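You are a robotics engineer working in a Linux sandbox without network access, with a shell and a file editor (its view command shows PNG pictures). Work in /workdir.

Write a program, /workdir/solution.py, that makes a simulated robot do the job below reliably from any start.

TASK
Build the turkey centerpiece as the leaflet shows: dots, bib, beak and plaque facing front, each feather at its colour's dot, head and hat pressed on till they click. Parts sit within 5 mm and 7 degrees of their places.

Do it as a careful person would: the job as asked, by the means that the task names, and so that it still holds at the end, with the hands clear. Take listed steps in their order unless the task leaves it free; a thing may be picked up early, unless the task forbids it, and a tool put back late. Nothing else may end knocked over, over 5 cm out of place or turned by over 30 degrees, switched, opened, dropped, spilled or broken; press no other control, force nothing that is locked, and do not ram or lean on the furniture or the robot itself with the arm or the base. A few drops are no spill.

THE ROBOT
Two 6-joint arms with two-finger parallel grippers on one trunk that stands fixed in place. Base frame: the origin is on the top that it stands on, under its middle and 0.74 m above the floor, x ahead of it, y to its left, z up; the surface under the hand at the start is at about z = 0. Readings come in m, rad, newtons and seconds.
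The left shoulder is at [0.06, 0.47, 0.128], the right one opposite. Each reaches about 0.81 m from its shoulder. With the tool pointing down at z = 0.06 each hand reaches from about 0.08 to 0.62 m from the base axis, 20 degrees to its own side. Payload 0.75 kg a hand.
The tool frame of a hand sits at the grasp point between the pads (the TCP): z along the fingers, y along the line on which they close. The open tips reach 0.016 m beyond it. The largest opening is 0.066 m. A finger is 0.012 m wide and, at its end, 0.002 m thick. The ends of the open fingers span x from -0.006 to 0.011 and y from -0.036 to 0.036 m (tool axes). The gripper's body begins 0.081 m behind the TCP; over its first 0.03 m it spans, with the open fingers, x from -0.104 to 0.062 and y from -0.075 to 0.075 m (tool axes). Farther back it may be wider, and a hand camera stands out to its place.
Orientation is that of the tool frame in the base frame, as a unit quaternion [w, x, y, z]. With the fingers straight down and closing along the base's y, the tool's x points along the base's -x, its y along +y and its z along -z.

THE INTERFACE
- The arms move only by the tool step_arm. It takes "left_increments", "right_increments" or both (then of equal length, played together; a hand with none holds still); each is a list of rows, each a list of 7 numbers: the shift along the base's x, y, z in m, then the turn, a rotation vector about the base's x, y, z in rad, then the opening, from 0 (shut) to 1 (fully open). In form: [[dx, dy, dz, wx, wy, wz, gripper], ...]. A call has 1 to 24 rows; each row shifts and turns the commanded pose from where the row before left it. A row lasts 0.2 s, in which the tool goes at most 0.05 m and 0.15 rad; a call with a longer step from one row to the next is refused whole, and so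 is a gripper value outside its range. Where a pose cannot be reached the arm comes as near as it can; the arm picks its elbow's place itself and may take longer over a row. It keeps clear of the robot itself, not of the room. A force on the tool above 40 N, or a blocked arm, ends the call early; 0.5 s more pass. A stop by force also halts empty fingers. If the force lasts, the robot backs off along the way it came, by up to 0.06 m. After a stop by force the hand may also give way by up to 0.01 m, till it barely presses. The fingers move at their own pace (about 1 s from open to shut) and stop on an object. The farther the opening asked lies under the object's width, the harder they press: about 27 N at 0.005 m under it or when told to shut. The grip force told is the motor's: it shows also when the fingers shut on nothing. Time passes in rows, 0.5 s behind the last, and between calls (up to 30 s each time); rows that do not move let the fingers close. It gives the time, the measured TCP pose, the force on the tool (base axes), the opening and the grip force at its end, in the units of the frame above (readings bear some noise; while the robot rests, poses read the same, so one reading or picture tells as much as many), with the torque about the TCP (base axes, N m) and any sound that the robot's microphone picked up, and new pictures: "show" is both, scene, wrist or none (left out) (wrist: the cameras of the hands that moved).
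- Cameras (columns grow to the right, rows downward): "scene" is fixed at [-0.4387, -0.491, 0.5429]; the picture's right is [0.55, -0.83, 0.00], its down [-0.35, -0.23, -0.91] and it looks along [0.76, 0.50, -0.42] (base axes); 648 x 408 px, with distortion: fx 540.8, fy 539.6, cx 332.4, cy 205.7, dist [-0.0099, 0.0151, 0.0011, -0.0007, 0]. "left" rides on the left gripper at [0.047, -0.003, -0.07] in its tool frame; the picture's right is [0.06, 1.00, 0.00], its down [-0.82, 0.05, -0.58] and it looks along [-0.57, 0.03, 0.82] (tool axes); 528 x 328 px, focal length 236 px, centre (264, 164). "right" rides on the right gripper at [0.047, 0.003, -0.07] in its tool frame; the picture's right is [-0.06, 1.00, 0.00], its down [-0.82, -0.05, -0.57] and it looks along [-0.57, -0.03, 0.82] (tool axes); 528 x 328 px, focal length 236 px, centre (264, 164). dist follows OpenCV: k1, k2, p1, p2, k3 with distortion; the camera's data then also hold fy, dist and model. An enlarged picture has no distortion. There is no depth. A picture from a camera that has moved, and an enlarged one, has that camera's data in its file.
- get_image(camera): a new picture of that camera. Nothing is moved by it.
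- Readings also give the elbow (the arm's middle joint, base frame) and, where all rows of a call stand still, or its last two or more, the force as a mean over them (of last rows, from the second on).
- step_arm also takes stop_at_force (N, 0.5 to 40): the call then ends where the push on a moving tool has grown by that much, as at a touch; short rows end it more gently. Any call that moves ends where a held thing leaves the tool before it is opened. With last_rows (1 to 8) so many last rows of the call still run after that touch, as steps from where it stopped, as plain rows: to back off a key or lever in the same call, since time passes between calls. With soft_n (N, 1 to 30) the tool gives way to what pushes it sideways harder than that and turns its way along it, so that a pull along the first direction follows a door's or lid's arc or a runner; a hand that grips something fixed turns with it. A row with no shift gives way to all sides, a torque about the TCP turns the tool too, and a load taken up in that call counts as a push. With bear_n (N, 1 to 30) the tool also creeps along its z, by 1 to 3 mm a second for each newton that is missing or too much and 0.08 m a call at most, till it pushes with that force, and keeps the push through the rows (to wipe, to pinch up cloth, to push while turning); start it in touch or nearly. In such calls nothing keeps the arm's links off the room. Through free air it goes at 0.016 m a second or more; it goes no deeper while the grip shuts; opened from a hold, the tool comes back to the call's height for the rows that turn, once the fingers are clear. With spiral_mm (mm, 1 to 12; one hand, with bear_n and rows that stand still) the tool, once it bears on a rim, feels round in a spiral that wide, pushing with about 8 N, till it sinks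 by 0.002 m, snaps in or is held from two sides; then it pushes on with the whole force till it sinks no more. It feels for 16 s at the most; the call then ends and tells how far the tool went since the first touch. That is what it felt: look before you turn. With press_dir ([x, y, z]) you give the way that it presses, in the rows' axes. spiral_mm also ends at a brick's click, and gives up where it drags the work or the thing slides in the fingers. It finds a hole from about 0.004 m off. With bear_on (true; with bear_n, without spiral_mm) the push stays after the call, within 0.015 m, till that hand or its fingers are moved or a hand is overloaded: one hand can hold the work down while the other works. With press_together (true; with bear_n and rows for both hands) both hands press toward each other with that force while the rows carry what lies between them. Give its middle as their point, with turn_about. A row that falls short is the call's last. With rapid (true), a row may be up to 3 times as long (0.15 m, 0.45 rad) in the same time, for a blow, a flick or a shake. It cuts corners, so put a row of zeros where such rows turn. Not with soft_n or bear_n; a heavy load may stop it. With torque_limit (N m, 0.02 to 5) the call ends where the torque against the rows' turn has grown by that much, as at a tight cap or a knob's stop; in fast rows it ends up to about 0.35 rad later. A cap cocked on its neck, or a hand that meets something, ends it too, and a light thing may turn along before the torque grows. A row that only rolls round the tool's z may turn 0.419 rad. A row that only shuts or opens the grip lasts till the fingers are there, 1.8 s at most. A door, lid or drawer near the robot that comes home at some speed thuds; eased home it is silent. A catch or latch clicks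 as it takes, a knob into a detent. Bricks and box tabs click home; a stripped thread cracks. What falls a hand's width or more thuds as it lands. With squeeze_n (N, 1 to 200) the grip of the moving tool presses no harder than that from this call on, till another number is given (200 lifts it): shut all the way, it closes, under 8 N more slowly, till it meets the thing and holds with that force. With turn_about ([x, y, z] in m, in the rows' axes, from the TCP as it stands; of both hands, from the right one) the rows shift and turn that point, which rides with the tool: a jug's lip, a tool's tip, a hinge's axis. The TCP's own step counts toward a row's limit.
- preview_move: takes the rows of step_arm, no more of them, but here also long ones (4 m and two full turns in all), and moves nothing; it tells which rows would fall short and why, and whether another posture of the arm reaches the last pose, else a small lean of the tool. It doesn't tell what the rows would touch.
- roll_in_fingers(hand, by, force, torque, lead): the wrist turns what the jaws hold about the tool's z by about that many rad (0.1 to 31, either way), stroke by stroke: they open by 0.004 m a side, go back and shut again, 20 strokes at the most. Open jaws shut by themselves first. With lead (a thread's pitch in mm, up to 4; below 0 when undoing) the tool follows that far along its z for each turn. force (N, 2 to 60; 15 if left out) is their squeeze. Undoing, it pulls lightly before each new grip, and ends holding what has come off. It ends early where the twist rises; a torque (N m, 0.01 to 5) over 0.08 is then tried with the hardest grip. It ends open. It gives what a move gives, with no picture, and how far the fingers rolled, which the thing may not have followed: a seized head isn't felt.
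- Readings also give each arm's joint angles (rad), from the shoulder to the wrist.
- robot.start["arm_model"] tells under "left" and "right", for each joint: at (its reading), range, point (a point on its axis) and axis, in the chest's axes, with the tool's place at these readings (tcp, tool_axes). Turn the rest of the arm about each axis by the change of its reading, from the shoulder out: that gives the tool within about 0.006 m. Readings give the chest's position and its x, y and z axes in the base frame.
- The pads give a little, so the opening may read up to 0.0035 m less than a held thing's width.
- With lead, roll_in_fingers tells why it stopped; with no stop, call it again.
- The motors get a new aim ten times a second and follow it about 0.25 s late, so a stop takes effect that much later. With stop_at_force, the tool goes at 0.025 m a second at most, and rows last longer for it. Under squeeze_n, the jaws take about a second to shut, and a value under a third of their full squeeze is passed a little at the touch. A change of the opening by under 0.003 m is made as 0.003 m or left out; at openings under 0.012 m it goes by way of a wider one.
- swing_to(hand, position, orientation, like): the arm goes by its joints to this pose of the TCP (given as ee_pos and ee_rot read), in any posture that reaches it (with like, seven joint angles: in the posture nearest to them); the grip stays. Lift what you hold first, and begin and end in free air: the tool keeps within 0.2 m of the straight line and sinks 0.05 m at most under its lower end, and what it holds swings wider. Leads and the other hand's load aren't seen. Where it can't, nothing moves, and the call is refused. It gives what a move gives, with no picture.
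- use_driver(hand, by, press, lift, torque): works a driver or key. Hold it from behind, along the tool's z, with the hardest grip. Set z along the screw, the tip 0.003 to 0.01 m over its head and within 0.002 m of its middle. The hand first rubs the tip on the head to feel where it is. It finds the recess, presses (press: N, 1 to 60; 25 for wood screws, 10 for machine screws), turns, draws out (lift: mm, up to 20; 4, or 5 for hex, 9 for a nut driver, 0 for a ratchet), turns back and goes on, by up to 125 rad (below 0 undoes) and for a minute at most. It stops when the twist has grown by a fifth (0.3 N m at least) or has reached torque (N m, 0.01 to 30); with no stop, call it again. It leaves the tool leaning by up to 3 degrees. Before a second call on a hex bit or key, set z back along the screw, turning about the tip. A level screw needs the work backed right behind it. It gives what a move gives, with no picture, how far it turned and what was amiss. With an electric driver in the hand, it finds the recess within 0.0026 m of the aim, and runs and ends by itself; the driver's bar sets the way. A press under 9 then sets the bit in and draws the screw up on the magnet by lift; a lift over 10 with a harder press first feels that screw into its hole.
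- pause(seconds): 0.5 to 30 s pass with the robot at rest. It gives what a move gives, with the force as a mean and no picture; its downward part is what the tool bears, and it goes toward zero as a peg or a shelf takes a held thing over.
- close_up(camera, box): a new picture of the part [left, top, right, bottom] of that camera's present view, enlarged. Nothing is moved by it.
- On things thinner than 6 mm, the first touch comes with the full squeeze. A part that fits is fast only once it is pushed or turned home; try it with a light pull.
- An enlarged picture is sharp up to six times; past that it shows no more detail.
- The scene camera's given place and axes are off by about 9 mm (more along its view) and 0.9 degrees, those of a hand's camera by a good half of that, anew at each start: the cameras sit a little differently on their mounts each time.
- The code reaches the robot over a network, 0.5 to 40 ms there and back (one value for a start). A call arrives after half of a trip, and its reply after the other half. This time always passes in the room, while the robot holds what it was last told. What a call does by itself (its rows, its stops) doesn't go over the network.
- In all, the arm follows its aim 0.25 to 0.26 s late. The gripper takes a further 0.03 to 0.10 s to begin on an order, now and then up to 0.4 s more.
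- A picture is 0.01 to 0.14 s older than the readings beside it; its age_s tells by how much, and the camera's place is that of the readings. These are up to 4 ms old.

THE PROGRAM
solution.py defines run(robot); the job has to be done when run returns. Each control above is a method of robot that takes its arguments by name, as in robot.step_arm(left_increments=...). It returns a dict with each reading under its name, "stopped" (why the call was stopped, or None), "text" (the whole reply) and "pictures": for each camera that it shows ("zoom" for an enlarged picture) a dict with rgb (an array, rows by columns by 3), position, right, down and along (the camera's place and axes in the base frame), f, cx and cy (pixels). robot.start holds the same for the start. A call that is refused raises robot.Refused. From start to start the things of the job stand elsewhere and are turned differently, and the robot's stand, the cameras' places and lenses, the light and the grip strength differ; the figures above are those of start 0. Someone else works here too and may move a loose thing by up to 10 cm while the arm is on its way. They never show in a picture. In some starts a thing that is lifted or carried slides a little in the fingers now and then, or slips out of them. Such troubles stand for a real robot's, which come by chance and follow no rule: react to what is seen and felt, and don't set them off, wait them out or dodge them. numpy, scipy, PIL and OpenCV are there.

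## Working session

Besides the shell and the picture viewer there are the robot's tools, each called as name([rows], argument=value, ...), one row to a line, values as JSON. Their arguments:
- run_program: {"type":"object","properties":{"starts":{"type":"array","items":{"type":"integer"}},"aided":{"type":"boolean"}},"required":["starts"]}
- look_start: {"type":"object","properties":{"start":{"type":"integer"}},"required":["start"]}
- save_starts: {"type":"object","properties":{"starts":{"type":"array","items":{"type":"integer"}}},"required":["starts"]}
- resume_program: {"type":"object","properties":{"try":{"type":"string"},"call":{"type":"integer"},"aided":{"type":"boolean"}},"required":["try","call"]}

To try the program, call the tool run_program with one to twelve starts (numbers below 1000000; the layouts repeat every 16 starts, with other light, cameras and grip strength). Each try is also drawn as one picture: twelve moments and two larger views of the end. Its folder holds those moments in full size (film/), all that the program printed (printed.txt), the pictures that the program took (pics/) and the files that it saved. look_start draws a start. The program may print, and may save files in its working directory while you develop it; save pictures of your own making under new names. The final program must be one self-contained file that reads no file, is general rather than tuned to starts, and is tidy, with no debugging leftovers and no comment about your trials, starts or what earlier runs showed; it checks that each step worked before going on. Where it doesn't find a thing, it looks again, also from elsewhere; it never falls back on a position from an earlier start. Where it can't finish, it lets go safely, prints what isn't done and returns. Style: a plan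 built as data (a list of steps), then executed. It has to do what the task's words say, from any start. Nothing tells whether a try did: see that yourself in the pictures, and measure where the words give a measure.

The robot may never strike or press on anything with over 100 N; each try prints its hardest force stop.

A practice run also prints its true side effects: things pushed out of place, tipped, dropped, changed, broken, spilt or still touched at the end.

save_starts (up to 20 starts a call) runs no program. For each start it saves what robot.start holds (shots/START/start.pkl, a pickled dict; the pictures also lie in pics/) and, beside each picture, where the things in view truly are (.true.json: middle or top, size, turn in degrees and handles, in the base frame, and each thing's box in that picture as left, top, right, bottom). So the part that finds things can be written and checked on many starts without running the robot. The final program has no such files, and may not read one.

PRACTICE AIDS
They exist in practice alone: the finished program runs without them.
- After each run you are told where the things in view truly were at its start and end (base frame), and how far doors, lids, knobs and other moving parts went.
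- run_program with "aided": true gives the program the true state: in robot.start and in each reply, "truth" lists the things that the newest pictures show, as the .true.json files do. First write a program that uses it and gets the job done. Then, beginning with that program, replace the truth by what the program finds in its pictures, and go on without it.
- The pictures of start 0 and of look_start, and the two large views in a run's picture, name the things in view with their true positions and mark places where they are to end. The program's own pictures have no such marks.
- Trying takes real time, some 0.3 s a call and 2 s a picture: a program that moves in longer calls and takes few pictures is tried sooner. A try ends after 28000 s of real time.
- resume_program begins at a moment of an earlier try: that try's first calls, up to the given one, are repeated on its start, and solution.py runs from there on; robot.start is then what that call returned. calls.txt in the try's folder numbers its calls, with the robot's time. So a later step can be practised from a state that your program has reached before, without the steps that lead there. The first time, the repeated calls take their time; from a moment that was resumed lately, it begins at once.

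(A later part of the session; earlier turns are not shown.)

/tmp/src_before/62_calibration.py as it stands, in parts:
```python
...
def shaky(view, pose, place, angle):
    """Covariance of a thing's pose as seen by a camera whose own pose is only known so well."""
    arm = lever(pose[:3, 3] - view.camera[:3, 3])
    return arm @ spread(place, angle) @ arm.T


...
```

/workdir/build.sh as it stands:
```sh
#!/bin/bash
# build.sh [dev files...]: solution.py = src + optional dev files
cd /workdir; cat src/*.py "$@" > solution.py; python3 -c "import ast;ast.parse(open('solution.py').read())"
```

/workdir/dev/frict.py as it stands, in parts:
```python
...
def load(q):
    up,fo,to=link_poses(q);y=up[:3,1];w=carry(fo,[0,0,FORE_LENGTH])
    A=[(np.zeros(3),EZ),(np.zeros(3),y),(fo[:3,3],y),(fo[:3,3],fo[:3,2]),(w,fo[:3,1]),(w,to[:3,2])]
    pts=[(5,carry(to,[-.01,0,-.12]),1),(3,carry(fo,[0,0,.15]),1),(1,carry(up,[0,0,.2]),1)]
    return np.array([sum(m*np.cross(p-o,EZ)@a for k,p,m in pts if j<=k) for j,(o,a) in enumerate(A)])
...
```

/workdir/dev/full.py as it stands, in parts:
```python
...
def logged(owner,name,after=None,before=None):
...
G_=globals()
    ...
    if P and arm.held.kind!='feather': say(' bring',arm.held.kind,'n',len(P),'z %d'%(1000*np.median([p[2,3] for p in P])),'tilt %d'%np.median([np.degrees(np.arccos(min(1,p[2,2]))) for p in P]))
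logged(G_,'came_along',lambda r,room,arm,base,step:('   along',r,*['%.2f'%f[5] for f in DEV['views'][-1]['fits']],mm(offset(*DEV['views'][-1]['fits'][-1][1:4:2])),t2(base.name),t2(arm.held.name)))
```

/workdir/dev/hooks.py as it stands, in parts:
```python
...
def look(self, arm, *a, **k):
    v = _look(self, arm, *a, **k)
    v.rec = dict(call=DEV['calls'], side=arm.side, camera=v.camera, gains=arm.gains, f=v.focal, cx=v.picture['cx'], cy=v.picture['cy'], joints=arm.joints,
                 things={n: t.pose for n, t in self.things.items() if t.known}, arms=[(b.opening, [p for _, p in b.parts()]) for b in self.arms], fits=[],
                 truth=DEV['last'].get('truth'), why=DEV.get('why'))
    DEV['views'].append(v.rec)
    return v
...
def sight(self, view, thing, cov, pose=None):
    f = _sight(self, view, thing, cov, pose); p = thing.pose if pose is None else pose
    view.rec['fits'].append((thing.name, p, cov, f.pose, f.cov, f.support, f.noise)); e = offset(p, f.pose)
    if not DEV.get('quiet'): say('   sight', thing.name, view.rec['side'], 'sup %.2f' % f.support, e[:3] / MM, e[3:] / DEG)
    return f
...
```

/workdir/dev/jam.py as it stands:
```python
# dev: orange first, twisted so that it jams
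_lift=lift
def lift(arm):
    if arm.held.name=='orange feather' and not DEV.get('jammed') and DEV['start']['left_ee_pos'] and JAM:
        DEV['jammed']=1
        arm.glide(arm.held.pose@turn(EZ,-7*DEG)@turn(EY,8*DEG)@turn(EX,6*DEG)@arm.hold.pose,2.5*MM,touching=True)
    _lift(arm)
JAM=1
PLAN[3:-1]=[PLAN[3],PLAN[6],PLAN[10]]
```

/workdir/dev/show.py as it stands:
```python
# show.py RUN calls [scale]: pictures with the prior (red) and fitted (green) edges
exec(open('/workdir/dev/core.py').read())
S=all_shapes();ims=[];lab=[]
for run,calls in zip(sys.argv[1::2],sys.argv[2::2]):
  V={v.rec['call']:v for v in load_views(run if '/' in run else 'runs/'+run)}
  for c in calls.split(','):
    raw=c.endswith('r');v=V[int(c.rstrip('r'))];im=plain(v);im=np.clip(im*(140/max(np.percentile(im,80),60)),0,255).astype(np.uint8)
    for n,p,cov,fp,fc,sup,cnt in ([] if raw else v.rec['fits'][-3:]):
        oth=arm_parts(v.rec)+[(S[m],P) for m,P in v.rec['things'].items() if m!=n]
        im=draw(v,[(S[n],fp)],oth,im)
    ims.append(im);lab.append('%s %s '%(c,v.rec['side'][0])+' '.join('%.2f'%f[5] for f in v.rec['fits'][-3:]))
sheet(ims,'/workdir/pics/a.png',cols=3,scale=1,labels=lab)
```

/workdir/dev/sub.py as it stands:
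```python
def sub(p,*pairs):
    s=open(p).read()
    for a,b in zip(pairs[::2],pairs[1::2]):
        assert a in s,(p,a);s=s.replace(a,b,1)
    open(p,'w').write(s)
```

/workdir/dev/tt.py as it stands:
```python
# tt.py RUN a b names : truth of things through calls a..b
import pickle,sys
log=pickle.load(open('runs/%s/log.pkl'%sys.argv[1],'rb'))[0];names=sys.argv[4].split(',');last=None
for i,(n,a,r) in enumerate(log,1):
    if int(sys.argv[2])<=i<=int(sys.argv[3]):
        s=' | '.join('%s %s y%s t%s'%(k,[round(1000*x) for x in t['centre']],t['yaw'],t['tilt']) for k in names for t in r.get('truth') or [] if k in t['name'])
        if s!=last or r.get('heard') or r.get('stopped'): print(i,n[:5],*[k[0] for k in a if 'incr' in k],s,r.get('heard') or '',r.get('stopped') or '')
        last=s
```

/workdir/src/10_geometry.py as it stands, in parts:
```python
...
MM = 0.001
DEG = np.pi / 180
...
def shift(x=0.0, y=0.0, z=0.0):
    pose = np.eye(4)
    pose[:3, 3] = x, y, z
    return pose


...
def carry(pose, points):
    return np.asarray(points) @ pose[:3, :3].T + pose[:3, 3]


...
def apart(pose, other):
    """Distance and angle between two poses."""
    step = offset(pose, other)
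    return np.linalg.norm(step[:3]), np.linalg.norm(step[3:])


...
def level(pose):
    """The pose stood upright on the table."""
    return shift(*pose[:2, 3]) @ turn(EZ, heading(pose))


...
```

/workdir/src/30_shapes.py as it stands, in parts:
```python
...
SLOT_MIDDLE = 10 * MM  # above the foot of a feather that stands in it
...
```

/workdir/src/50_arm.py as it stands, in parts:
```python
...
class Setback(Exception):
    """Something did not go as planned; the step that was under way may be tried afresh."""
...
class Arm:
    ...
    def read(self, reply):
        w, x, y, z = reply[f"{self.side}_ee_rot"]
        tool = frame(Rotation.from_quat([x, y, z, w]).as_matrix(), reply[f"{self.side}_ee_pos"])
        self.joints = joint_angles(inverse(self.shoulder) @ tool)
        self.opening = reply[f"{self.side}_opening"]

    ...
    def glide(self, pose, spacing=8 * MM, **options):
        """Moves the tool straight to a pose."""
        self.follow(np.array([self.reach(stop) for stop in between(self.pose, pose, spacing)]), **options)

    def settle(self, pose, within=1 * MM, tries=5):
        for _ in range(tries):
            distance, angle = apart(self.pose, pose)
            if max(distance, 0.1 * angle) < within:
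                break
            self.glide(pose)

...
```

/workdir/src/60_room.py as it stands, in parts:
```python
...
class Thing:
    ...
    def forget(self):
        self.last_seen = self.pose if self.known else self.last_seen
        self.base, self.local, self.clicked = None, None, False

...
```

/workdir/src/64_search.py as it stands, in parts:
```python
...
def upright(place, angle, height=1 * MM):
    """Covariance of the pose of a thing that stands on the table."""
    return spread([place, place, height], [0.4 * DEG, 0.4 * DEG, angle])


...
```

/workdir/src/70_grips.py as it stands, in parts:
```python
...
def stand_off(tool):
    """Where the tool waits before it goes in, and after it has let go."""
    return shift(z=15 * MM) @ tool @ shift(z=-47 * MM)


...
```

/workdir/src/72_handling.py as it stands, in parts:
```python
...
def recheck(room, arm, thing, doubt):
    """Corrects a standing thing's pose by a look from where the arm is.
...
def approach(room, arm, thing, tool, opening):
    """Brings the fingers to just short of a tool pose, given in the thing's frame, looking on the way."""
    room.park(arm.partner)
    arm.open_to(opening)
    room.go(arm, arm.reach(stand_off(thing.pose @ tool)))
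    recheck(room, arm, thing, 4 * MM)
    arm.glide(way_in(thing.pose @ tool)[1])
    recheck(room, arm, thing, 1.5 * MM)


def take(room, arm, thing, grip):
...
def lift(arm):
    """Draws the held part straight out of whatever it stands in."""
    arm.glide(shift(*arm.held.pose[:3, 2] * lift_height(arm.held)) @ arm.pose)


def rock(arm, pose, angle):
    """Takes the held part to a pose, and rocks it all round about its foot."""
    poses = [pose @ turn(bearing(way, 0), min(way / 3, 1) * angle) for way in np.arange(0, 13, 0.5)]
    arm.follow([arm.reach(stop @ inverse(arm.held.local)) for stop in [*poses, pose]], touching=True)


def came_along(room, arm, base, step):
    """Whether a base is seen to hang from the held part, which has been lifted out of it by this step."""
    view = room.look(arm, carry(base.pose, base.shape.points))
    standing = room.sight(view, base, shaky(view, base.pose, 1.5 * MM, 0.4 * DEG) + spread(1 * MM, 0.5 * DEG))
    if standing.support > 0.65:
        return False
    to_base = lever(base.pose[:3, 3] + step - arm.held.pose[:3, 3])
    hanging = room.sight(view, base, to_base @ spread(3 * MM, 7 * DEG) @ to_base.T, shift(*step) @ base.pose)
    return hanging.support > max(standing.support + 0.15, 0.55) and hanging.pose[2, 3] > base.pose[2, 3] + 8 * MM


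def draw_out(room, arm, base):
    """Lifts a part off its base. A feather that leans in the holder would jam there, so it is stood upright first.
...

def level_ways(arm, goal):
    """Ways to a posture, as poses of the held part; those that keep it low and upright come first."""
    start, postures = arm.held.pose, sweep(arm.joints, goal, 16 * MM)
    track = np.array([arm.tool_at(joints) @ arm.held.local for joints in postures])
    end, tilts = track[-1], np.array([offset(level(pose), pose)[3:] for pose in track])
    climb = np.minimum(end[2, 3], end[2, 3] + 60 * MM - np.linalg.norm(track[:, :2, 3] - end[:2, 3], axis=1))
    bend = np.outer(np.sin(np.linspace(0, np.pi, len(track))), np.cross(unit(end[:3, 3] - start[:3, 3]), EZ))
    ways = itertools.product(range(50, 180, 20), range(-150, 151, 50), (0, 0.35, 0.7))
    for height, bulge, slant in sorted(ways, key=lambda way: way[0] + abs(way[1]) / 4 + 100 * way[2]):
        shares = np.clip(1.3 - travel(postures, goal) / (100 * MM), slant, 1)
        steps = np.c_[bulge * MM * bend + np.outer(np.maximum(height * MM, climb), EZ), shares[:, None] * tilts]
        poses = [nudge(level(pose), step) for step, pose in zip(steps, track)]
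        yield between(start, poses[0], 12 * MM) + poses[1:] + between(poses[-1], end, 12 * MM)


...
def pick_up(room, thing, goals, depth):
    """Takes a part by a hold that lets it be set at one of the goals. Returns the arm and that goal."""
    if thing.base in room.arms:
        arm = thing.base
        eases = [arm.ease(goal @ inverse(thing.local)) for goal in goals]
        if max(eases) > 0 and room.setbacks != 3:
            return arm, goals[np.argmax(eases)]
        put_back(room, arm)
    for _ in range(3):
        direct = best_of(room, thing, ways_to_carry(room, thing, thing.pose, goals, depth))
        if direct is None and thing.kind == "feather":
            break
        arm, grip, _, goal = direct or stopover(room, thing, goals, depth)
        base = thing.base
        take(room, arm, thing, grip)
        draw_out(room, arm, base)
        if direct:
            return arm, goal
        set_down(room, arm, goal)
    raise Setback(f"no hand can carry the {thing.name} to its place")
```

```bash
cd /workdir && python3 - <<'EOF'
import pickle,numpy as np
np.set_printoptions(precision=1,suppress=True,linewidth=200)
for run,cs in(('030_start49',[220,221,222,223,227,228,255,256,257,259,260,261,262]),('030_start17',[219,220,221,222]),('030_start65',[227,228,229,230])):
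  L,T=pickle.load(open('runs/%s/log.pkl'%run,'rb'))
  for c in cs:
    n,a,r=L[c-1]
    if 'left_ee_pos' in r: print(c,n[:5],list(a)[0][:5],np.array(r['left_ee_pos'])*1000,'F',np.array(r['left_ft_force']),np.array2string(np.array(r['left_joint angles']),precision=2),(r.get('stopped') or '')[:30])
EOF
python3 dev/tt.py 030_start49 255 262 pink,holder,red,teal; python3 dev/show.py 030_start49 258,267
```

```text
220 step_ left_ [223.2 483.8 102. ] F [ 2.7 -2.2  2.2] [ 0.41 -0.66  0.    2.63 -0.44  1.19  2.15] 
221 step_ left_ [227.2 495.7  99.8] F [-1.3 -2.4  0.5] [ 0.17 -0.57  0.    2.56 -0.3   1.19  1.85] 
222 step_ left_ [223.8 481.3 102.7] F [2.3 4.1 1.6] [ 0.47 -0.66  0.    2.63 -0.47  1.2   2.11] 
223 step_ left_ [216.6 477.7 144.1] F [ 1.4  0.1 -4.2] [ 0.52 -0.73  0.    2.52 -0.45  1.39  2.09] 
227 step_ left_ [223.3 483.8 128.7] F [-1.5  2.9 -2.5] [ 0.46 -0.7   0.    2.56 -0.46  1.31  2.07] 
228 step_ left_ [217.6 476.8 144.3] F [-0.2 -0.8 -1. ] [ 0.52 -0.73  0.    2.52 -0.45  1.39  2.09] 
255 step_ left_ [295.3 213.5 216.1] F [ 3.9 -7.   2.2] [ 1.01  0.01  0.    1.64 -0.32  1.59  0.08] 
256 step_ left_ [269.  352.  185.9] F [ 2.8 -4.9  1.8] [ 0.8  -0.28  0.    2.06 -0.35  1.56  1.68] 
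257 step_ left_ [241.  409.  164.7] F [ 2.  -0.5  1. ] [ 0.7  -0.41  0.    2.25 -0.36  1.55  2.4 ] 
259 step_ left_ [233.6 400.9 145.9] F [-1.5  2.   3.1] [ 0.87 -0.44  0.    2.37 -0.46  1.46  2.55] stopped in row 8 (left hand): 
260 step_ left_ [233.6 391.1 167. ] F [ 1.2 -2.4 -0.9] [ 0.9  -0.45  0.    2.29 -0.45  1.54  2.55] 
261 step_ left_ [229.6 381.9 202.6] F [ 0.6 -0.2 -2.4] [ 0.94 -0.45  0.    2.18 -0.44  1.67  2.55] 
262 swing hand [229.6 382.4 202.9] F [ 0.2  0.4 -0.7] [ 0.94 -0.45  0.    2.17 -0.44  1.67  2.55] 
219 step_ left_ [223.8 476.7 103. ] F [-0.4  1.7  0.5] [ 0.47 -0.62  0.    2.6  -0.45  1.23 -0.89] 
220 step_ left_ [226.1 490.3 101.8] F [ 0.9 -0.1  0. ] [ 0.21 -0.57  0.    2.55 -0.3   1.21 -1.2 ] 
221 step_ left_ [222.6 473.5 103.8] F [-0.9  2.6  4. ] [ 0.53 -0.65  0.    2.62 -0.47  1.22 -0.94] 
222 step_ left_ [216.2 467.9 144.2] F [ 0.8  2.1 -6.5] [ 0.59 -0.7   0.    2.51 -0.45  1.41 -0.94] 
227 step_ left_ [227.8 472.  103.4] F [ 0.5 -0.9  1. ] [ 0.63 -0.48  0.    2.57 -0.55  1.32 -0.69] 
228 step_ left_ [229.7 486.5 103.1] F [ 0.8 -1.2  0. ] [ 0.4  -0.5   0.    2.54 -0.44  1.27 -0.97] 
229 step_ left_ [224.6 468.7 104.7] F [ 1.6 -0.8  1.8] [ 0.71 -0.54  0.    2.62 -0.58  1.31 -0.71] 
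230 step_ left_ [217.  464.4 147.1] F [-1.3  2.  -6.7] [ 0.76 -0.61  0.    2.51 -0.55  1.51 -0.74] 
255 step_ l pink [213, 419, 66] y-87.0 t7 | holder [264, 393, 13] y-88.0 t0 | red [221, 366, 66] y-88.0 t6 | teal [306, 457, 66] y-88.0 t0  
259 step_ l pink [215, 418, 65] y-88.0 t7 | holder [264, 393, 13] y-88.0 t0 | red [221, 366, 66] y-88.0 t6 | teal [306, 457, 66] y-88.0 t0  stopped in row 8 (left hand): the force on the tool passed its limit at 47 N (the readings are from after the stop); the commanded pose is now the measured one
260 step_ l pink [213, 417, 66] y-87.0 t9 | holder [264, 393, 13] y-88.0 t0 | red [221, 366, 66] y-88.0 t6 | teal [306, 457, 66] y-88.0 t0  
```

View /workdir/pics/a.png

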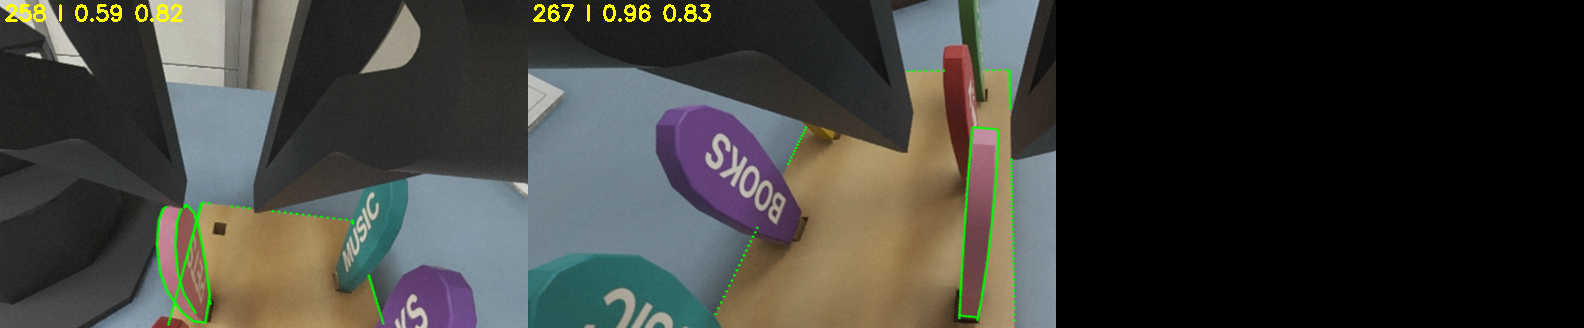

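```bash
cd /workdir && python3 - <<'EOF'
exec(open('/workdir/dev/sub.py').read())
s=open('src/72_handling.py').read()
a=s.index('def came_along');b=s.index('def level_ways')
s=s[:a]+'''def still_stands(room, arm, thing):
    view = room.look(arm, carry(thing.pose, thing.shape.points))
    return room.sight(view, thing, shaky(view, thing.pose, 1.5 * MM, 0.4 * DEG) + upright(1 * MM, 0.5 * DEG)).support > 0.8


def draw_feather(room, arm):
    """Draws a feather out of the holder, upright so that it doesn't jam; rocks the holder off if it comes along."""
    feather, holder = arm.held, room.things["holder"]
    in_slot = feather.pose @ shift(z=SLOT_MIDDLE)
    feather.home = shift(z=in_slot[2, 3] - SLOT_MIDDLE) @ level(in_slot)
    if apart(feather.pose, feather.home)[1] > 3 * DEG:
        arm.glide(feather.home @ arm.hold.pose, 2.5 * MM, touching=True)
    lift(arm)
    raised, shaken = arm.pose, 0
    while shaken < 3 and not still_stands(room, arm, holder):
        arm.glide(shift(z=-18 * MM) @ raised, 4 * MM, touching=True)
        rock(arm, feather.pose, 5 * DEG)
        arm.glide(raised, 4 * MM, touching=True)
        shaken += 1
    if shaken:
        holder.forget()
        raise Setback(f"the holder may have come along with the {feather.name}")


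'''+s[b:]
open('src/72_handling.py','w').write(s)
sub('src/72_handling.py','''        base = thing.base
        take(room, arm, thing, grip)
        draw_out(room, arm, base)
''','''        in_holder = thing.base is room.things["holder"]
        take(room, arm, thing, grip)
        draw_feather(room, arm) if in_holder else lift(arm)
''','''    recheck(room, arm, thing, 4 * MM)
''','''    recheck(room, arm, thing, 4 * MM)
    arm.settle(stand_off(thing.pose @ tool), within=6 * MM)
''')
sub('dev/full.py',"""logged(G_,'came_along',lambda r,room,arm,base,step:('   along',r,""","""logged(G_,'still_stands',lambda r,room,arm,base:('   stands',r,""")
EOF
sed -n '/^def put_back/,/^def empty/p' src/72_handling.py; ./build.sh dev/hooks.py dev/full.py dev/jam.py && python3 dev/fake.py 1 | cut -c1-100
```

```text
def put_back(room, arm, elsewhere=False):
    """Stands the held part where it came from, or else at a free place."""
    thing = arm.held
    if thing.kind == "feather" and not elsewhere:
        return set_down(room, arm, thing.home)
    for place in itertools.chain([] if elsewhere else [thing.home], free_places(room, thing)):
        if best_of(room, thing, [(arm, arm.hold, way_in(shift(z=5 * MM) @ place @ inverse(thing.local)))]):
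            return set_down(room, arm, place)
    raise Setback(f"there is no place to put the {thing.name} down")


def empty_hands(room):
The turkey is built.
BAD **fan 318.2/41/0 **yel 271.8/39/0 **gre 285.7/39/-20 **ora 417.4/39/-11 **red 298.0/39/-40 **pur
```

run_program(starts=[17,65], aided=true)

```text
start 17: the program ran to its end; ended at 595 s after 265 calls; force stops 0; side effects: none; picture: runs/031_start17/film.png
truly, at the start (base frame, m): turkey plinth middle [0.353, 0.12, 0.016], turned -122.0 degrees; tail fan middle [0.411, -0.227, 0.041], turned -81.0 degrees; purple feather middle [0.322, 0.404, 0.066], turned -83.0 degrees; red feather middle [0.236, 0.362, 0.066], turned -83.0 degrees; orange feather middle [0.217, 0.479, 0.065], turned -83.0 degrees; yellow feather middle [0.329, 0.342, 0.066], turned -83.0 degrees; green feather middle [0.243, 0.301, 0.066], turned -83.0 degrees; teal feather middle [0.315, 0.465, 0.066], turned -83.0 degrees; pink feather middle [0.23, 0.418, 0.066], turned -83.0 degrees; turkey body middle [0.468, -0.095, 0.045], turned -152.0 degrees; thanks plaque middle [0.234, -0.115, 0.018], turned -124.0 degrees; turkey head middle [0.325, -0.114, 0.021], turned -76.0 degrees; pilgrim hat middle [0.308, -0.264, 0.014], turned -33.0 degrees; feather holder middle [0.277, 0.398, 0.013], turned -83.0 degrees; yellow tempera bottle middle [0.735, -0.35, 0.071], turned 0.0 degrees; brown tempera bottle middle [0.755, -0.44, 0.071], turned 0.0 degrees
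truly, at the end (base frame, m): turkey plinth middle [0.323, 0.06, 0.016], turned 28.0 degrees; tail fan middle [0.297, 0.109, 0.062], turned 28.0 degrees; purple feather middle [0.319, 0.395, 0.066], turned -84.0 degrees; red feather middle [0.232, 0.364, 0.066], turned -84.0 degrees; orange feather middle [0.263, 0.092, 0.133], turned 28.0 degrees; yellow feather middle [0.325, 0.343, 0.066], turned -84.0 degrees; green feather middle [0.24, 0.298, 0.066], turned -83.0 degrees; teal feather middle [0.402, 0.449, 0.004], turned 31.0 degrees; pink feather middle [0.377, 0.152, 0.087], turned 28.0 degrees; turkey body middle [0.468, -0.095, 0.045], turned -152.0 degrees; thanks plaque middle [0.234, -0.115, 0.018], turned -124.0 degrees; turkey head middle [0.325, -0.114, 0.021], turned -76.0 degrees; pilgrim hat middle [0.308, -0.264, 0.014], turned -33.0 degrees; feather holder middle [0.274, 0.396, 0.013], turned -84.0 degrees; turkey leaflet middle [0.636, 0.509, 0.133], turned -81.0 degrees
The turkey is built.
BAD fan 0.5/0/0 **yel 246.5/68/4 **gre 204.5/69/-20 ora 2.9/0/3 **red 289.8/68/-35 **pur 343.1/68/-54 **tea 331.5/3/50 pin 2.4/0/3 **bod 211.1/-180/0 **hea 198.2/-104/0 **hat 351.7/0/0 **pla 170.5/-152/0

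start 65: the program ran to its end; ended at 682 s after 291 calls; force stops 0; side effects: none; picture: runs/031_start65/film.png
truly, at the start (base frame, m): turkey plinth middle [0.353, 0.12, 0.016], turned -122.0 degrees; tail fan middle [0.411, -0.227, 0.041], turned -81.0 degrees; purple feather middle [0.322, 0.404, 0.066], turned -83.0 degrees; red feather middle [0.236, 0.362, 0.066], turned -83.0 degrees; orange feather middle [0.217, 0.479, 0.065], turned -83.0 degrees; yellow feather middle [0.329, 0.342, 0.066], turned -83.0 degrees; green feather middle [0.243, 0.301, 0.066], turned -83.0 degrees; teal feather middle [0.315, 0.465, 0.066], turned -83.0 degrees; pink feather middle [0.23, 0.418, 0.066], turned -83.0 degrees; turkey body middle [0.468, -0.095, 0.045], turned -152.0 degrees; thanks plaque middle [0.234, -0.115, 0.018], turned -124.0 degrees; turkey head middle [0.325, -0.114, 0.021], turned -76.0 degrees; pilgrim hat middle [0.308, -0.264, 0.014], turned -33.0 degrees; feather holder middle [0.277, 0.398, 0.013], turned -83.0 degrees; yellow tempera bottle middle [0.735, -0.35, 0.071], turned 0.0 degrees; brown tempera bottle middle [0.755, -0.44, 0.071], turned 0.0 degrees
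truly, at the end (base frame, m): turkey plinth middle [0.342, 0.073, 0.016], turned 28.0 degrees; tail fan middle [0.315, 0.121, 0.062], turned 28.0 degrees; purple feather middle [0.312, 0.4, 0.066], turned -84.0 degrees; red feather middle [0.225, 0.36, 0.066], turned -84.0 degrees; orange feather middle [0.282, 0.104, 0.133], turned 28.0 degrees; yellow feather middle [0.318, 0.338, 0.066], turned -84.0 degrees; green feather middle [0.231, 0.305, 0.066], turned -84.0 degrees; teal feather middle [0.305, 0.463, 0.066], turned -84.0 degrees; pink feather middle [0.395, 0.165, 0.087], turned 28.0 degrees; turkey body middle [0.468, -0.095, 0.045], turned -152.0 degrees; thanks plaque middle [0.234, -0.115, 0.018], turned -124.0 degrees; turkey head middle [0.325, -0.114, 0.021], turned -76.0 degrees; pilgrim hat middle [0.308, -0.264, 0.014], turned -33.0 degrees; feather holder middle [0.267, 0.396, 0.013], turned -84.0 degrees; turkey leaflet middle [0.636, 0.509, 0.133], turned -81.0 degrees
Setback at 'put the orange feather in at its dot': the holder may have come along with the orange feather.
The turkey is built.
BAD fan 1.6/0/0 **yel 227.8/68/0 **gre 213.3/68/-14 ora 3.4/0/3 **red 274.9/68/-40 **pur 328.6/68/-60 **tea 321.0/68/-40 pin 1.8/0/3 **bod 208.8/-180/0 **hea 210.3/-104/0 **hat 364.9/0/0 **pla 192.9/-152/0
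```

```bash
cd /workdir && for s in 17 65; do grep -A60 '== put the orange' runs/031_start$s/dev.txt | grep -v 'cmp\|plinth sup\|VERD\|==\|cpu' | cut -c1-150; done
```

```text
[199]    recheck sup 0.96 [-1.4  0.3 -0.3 -0.   0.1 -0.1] sup 0.89 [ 2.1  0.7  1.8  1.7 -2.   0.8] lean 9.7/9
[201]    recheck sup 1.00 [ 0.3 -0.3 -0.  -0.1  0.1  0.1] sup 0.91 [-0.7  1.   2.5  0.2  0.3  0.6] lean 9.6/9
[204]  took orange feather left lean 10 op 6.7
[208]    stands True 0.98 [-4.  -2.2  0.4  0.1  0.2 -0.4] holder [274, 396, 13] y-84.0 t0 orange [215, 473, 100] y-89.0 t9
[223]  insert feather IN [-0.6 -0.3  1.2 -0.7  0.1 -0. ] orange [265, 94, 134] y28.0 t20
[228]  examine orange feather [-1.8  1.3 -0.5  0.4 -0.9 -0.5] orange [264, 93, 133] y28.0 t23
[233]    recheck sup 0.76 [-3.8 -4.   0.3  0.3  0.  -0.4] sup 0.64 [-0.7 -0.2  0.2 -2.9 -2.1  1.1] lean 3.4/3
[236]    recheck sup 1.00 [ 0.6 -0.1 -0.3  0.1  0.1  0.2] sup 0.77 [-0.  -0.   0.5 -1.1 -0.3 -0.1] lean 2.3/3
[239]  took pink feather left lean 20 op 6.7
[241]    stands True 0.96 [-0.4 -0.1  0.2 -0.   0.  -0. ] holder [274, 396, 13] y-84.0 t0 pink [225, 417, 110] y-83.0 t3
[256]  insert feather IN [-0.9 -1.8  1.  -0.2 -0.3  0. ] pink [376, 152, 88] y28.0 t60
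[261]  examine pink feather [-0.8 -1.   1.8  2.1  1.8  3.8] pink [377, 152, 87] y28.0 t63
[206]    recheck sup 0.99 [-0.5 -0.7  0.6 -0.   0.  -0.2] sup 0.92 [-5.7 -0.5 -0.7  0.2  1.2  0.1] lean 7.8/9
[208]    recheck sup 0.99 [ 0.7 -0.1 -0.4 -0.1  0.   0.1] sup 0.94 [ 4.5  0.6  0.7  0.  -2.6  0.5] lean 9.1/9
[212]  took orange feather left lean 20 op 6.7
[216]    stands False 0.65 [-0.5  0.4 -0.2  0.1  0.1 -0.9] holder [267, 394, 36] y-84.0 t11 orange [209, 474, 107] y-87.0 t8
[221]    stands True 0.99 [-10.5  -1.8   0.1   0.1   1.   -1. ] holder [267, 396, 13] y-84.0 t0 orange [210, 474, 107] y-88.0 t9
[221] !! SETBACK in do : the holder may have come along with the orange feather
[230]  identify holder [0.28 0.4 ] True sup 0.90
[247]  insert feather IN [-0.8 -1.1  1.5 -0.3  0.  -0.1] orange [284, 104, 134] y28.0 t21
[252]  examine orange feather [-3.3  1.5 -0.9  0.9 -0.2 -0.2] orange [283, 104, 133] y28.0 t23
[257]    recheck sup 1.00 [-0.6 -0.5  1.4  0.2 -0.  -0.2] sup 0.66 [ 0.9  0.3 -0.2  0.9 -0.1  0.9] lean 7.6/6
[259]    recheck sup 0.97 [ 0.6  0.2 -0.1  0.   0.1  0.1] sup 0.83 [-0.7  0.3  1.7 -0.8  0.2 -2. ] lean 6.9/6
[263]  took pink feather left lean 20 op 7.0
[266]    stands True 0.99 [-0.5 -0.   0.5 -0.1 -0.  -0.1] holder [267, 396, 13] y-84.0 t0 pink [218, 423, 109] y-86.0 t1
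[282]  insert feather IN [-0.2 -0.8  0.7 -0.4 -0.1  0. ] pink [394, 164, 88] y29.0 t60
[287]  examine pink feather [-0.5 -0.5 -1.1 -1.1  1.1 -0.2] pink [395, 165, 87] y28.0 t63
```

```bash
cd /workdir && python3 dev/tt.py 031_start17 190 265 teal,holder | head -20; grep -v 'cmp' runs/031_start17/dev.txt | sed -n 1,30p | cut -c1-130
```

```text
190 step_ r teal [315, 465, 66] y-83.0 t0 | holder [277, 398, 13] y-83.0 t0  
206 step_ l teal [314, 463, 66] y-84.0 t0 | holder [276, 396, 13] y-84.0 t0  
207 step_ l teal [402, 449, 4] y31.0 t90 | holder [274, 396, 13] y-84.0 t0  
209 step_ l teal [402, 449, 4] y31.0 t90  
210 step_ l teal [402, 449, 4] y31.0 t90 | holder [274, 396, 13] y-84.0 t0  
[0] == learn how the arms and cameras err t 0 cpu 0
[43]  identify plinth [0.37 0.15] True sup 0.74
[84] == find the kit t 182 cpu 9
[111]  identify leaflet [0.64 0.53] True sup 0.92
[114]  identify holder [0.28 0.39] True sup 0.81
[124]  identify fan [ 0.41 -0.23] True sup 0.96
[127]  identify body [ 0.47 -0.1 ] True sup 0.81
[130]  identify plaque [ 0.23 -0.12] True sup 1.00
[136]  identify head [ 0.33 -0.12] True sup 0.86
[139]  identify hat [ 0.31 -0.27] True sup 0.89
[139] == turn the plinth to where both hands reach it t 302 cpu 22
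[139]  slide 47 [-26.3 -56.2 155.1] to [0.33 0.06]
[145]    recheck sup 0.85 [-0.3  0.2  0.4  0.1 -0.  -0. ] lean 0.1/0
[147]    recheck sup 0.81 [ 0.3 -0.4  0.4  0.1 -0.1 -0. ] lean 0.2/0
[151]  took plinth left lean 0 op 33.5
[161]    plinth sup 1.00 [-1.4 -1.  -5.6]
[161] == stand the fan in the plinth t 352 cpu 29
[167]    recheck sup 0.78 [-2.3 -0.6  0.4 -0.1 -0.2 -0.4] lean 0.2/0
[169]    recheck sup 0.80 [ 0.1  0.1  0.1 -0.  -0.   0.2] lean 0.2/0
[171]  took fan right lean 30 op 18.1
[174]  bring fan n 26 z 50 tilt 0
[188]  insert fan IN [-1.3 -1.1  0.8 -0.1 -0.   0.3] fan [297, 110, 62] y28.0 t0
[192]    plinth sup 0.84 [-2.3 -1.9  0.5]
[193]  examine fan [-0.4  0.4  0.7 -0.   0.5  0. ] fan [297, 110, 62] y28.0 t0
[193] == put the orange feather in at its dot t 421 cpu 31
[199]    recheck sup 0.96 [-1.4  0.3 -0.3 -0.   0.1 -0.1] sup 0.89 [ 2.1  0.7  1.8  1.7 -2.   0.8] lean 9.7/9
[201]    recheck sup 1.00 [ 0.3 -0.3 -0.  -0.1  0.1  0.1] sup 0.91 [-0.7  1.   2.5  0.2  0.3  0.6] lean 9.6/9
[204]  took orange feather left lean 10 op 6.7
[208]    stands True 0.98 [-4.  -2.2  0.4  0.1  0.2 -0.4] holder [274, 396, 13] y-84.0 t0 orange [215, 473, 100] y-89.0 t9
[223]  insert feather IN [-0.6 -0.3  1.2 -0.7  0.1 -0. ] orange [265, 94, 134] y28.0 t20
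```

```bash
cd /workdir
./build.sh dev/hooks.py dev/full.py
```

```text
(no output)
```

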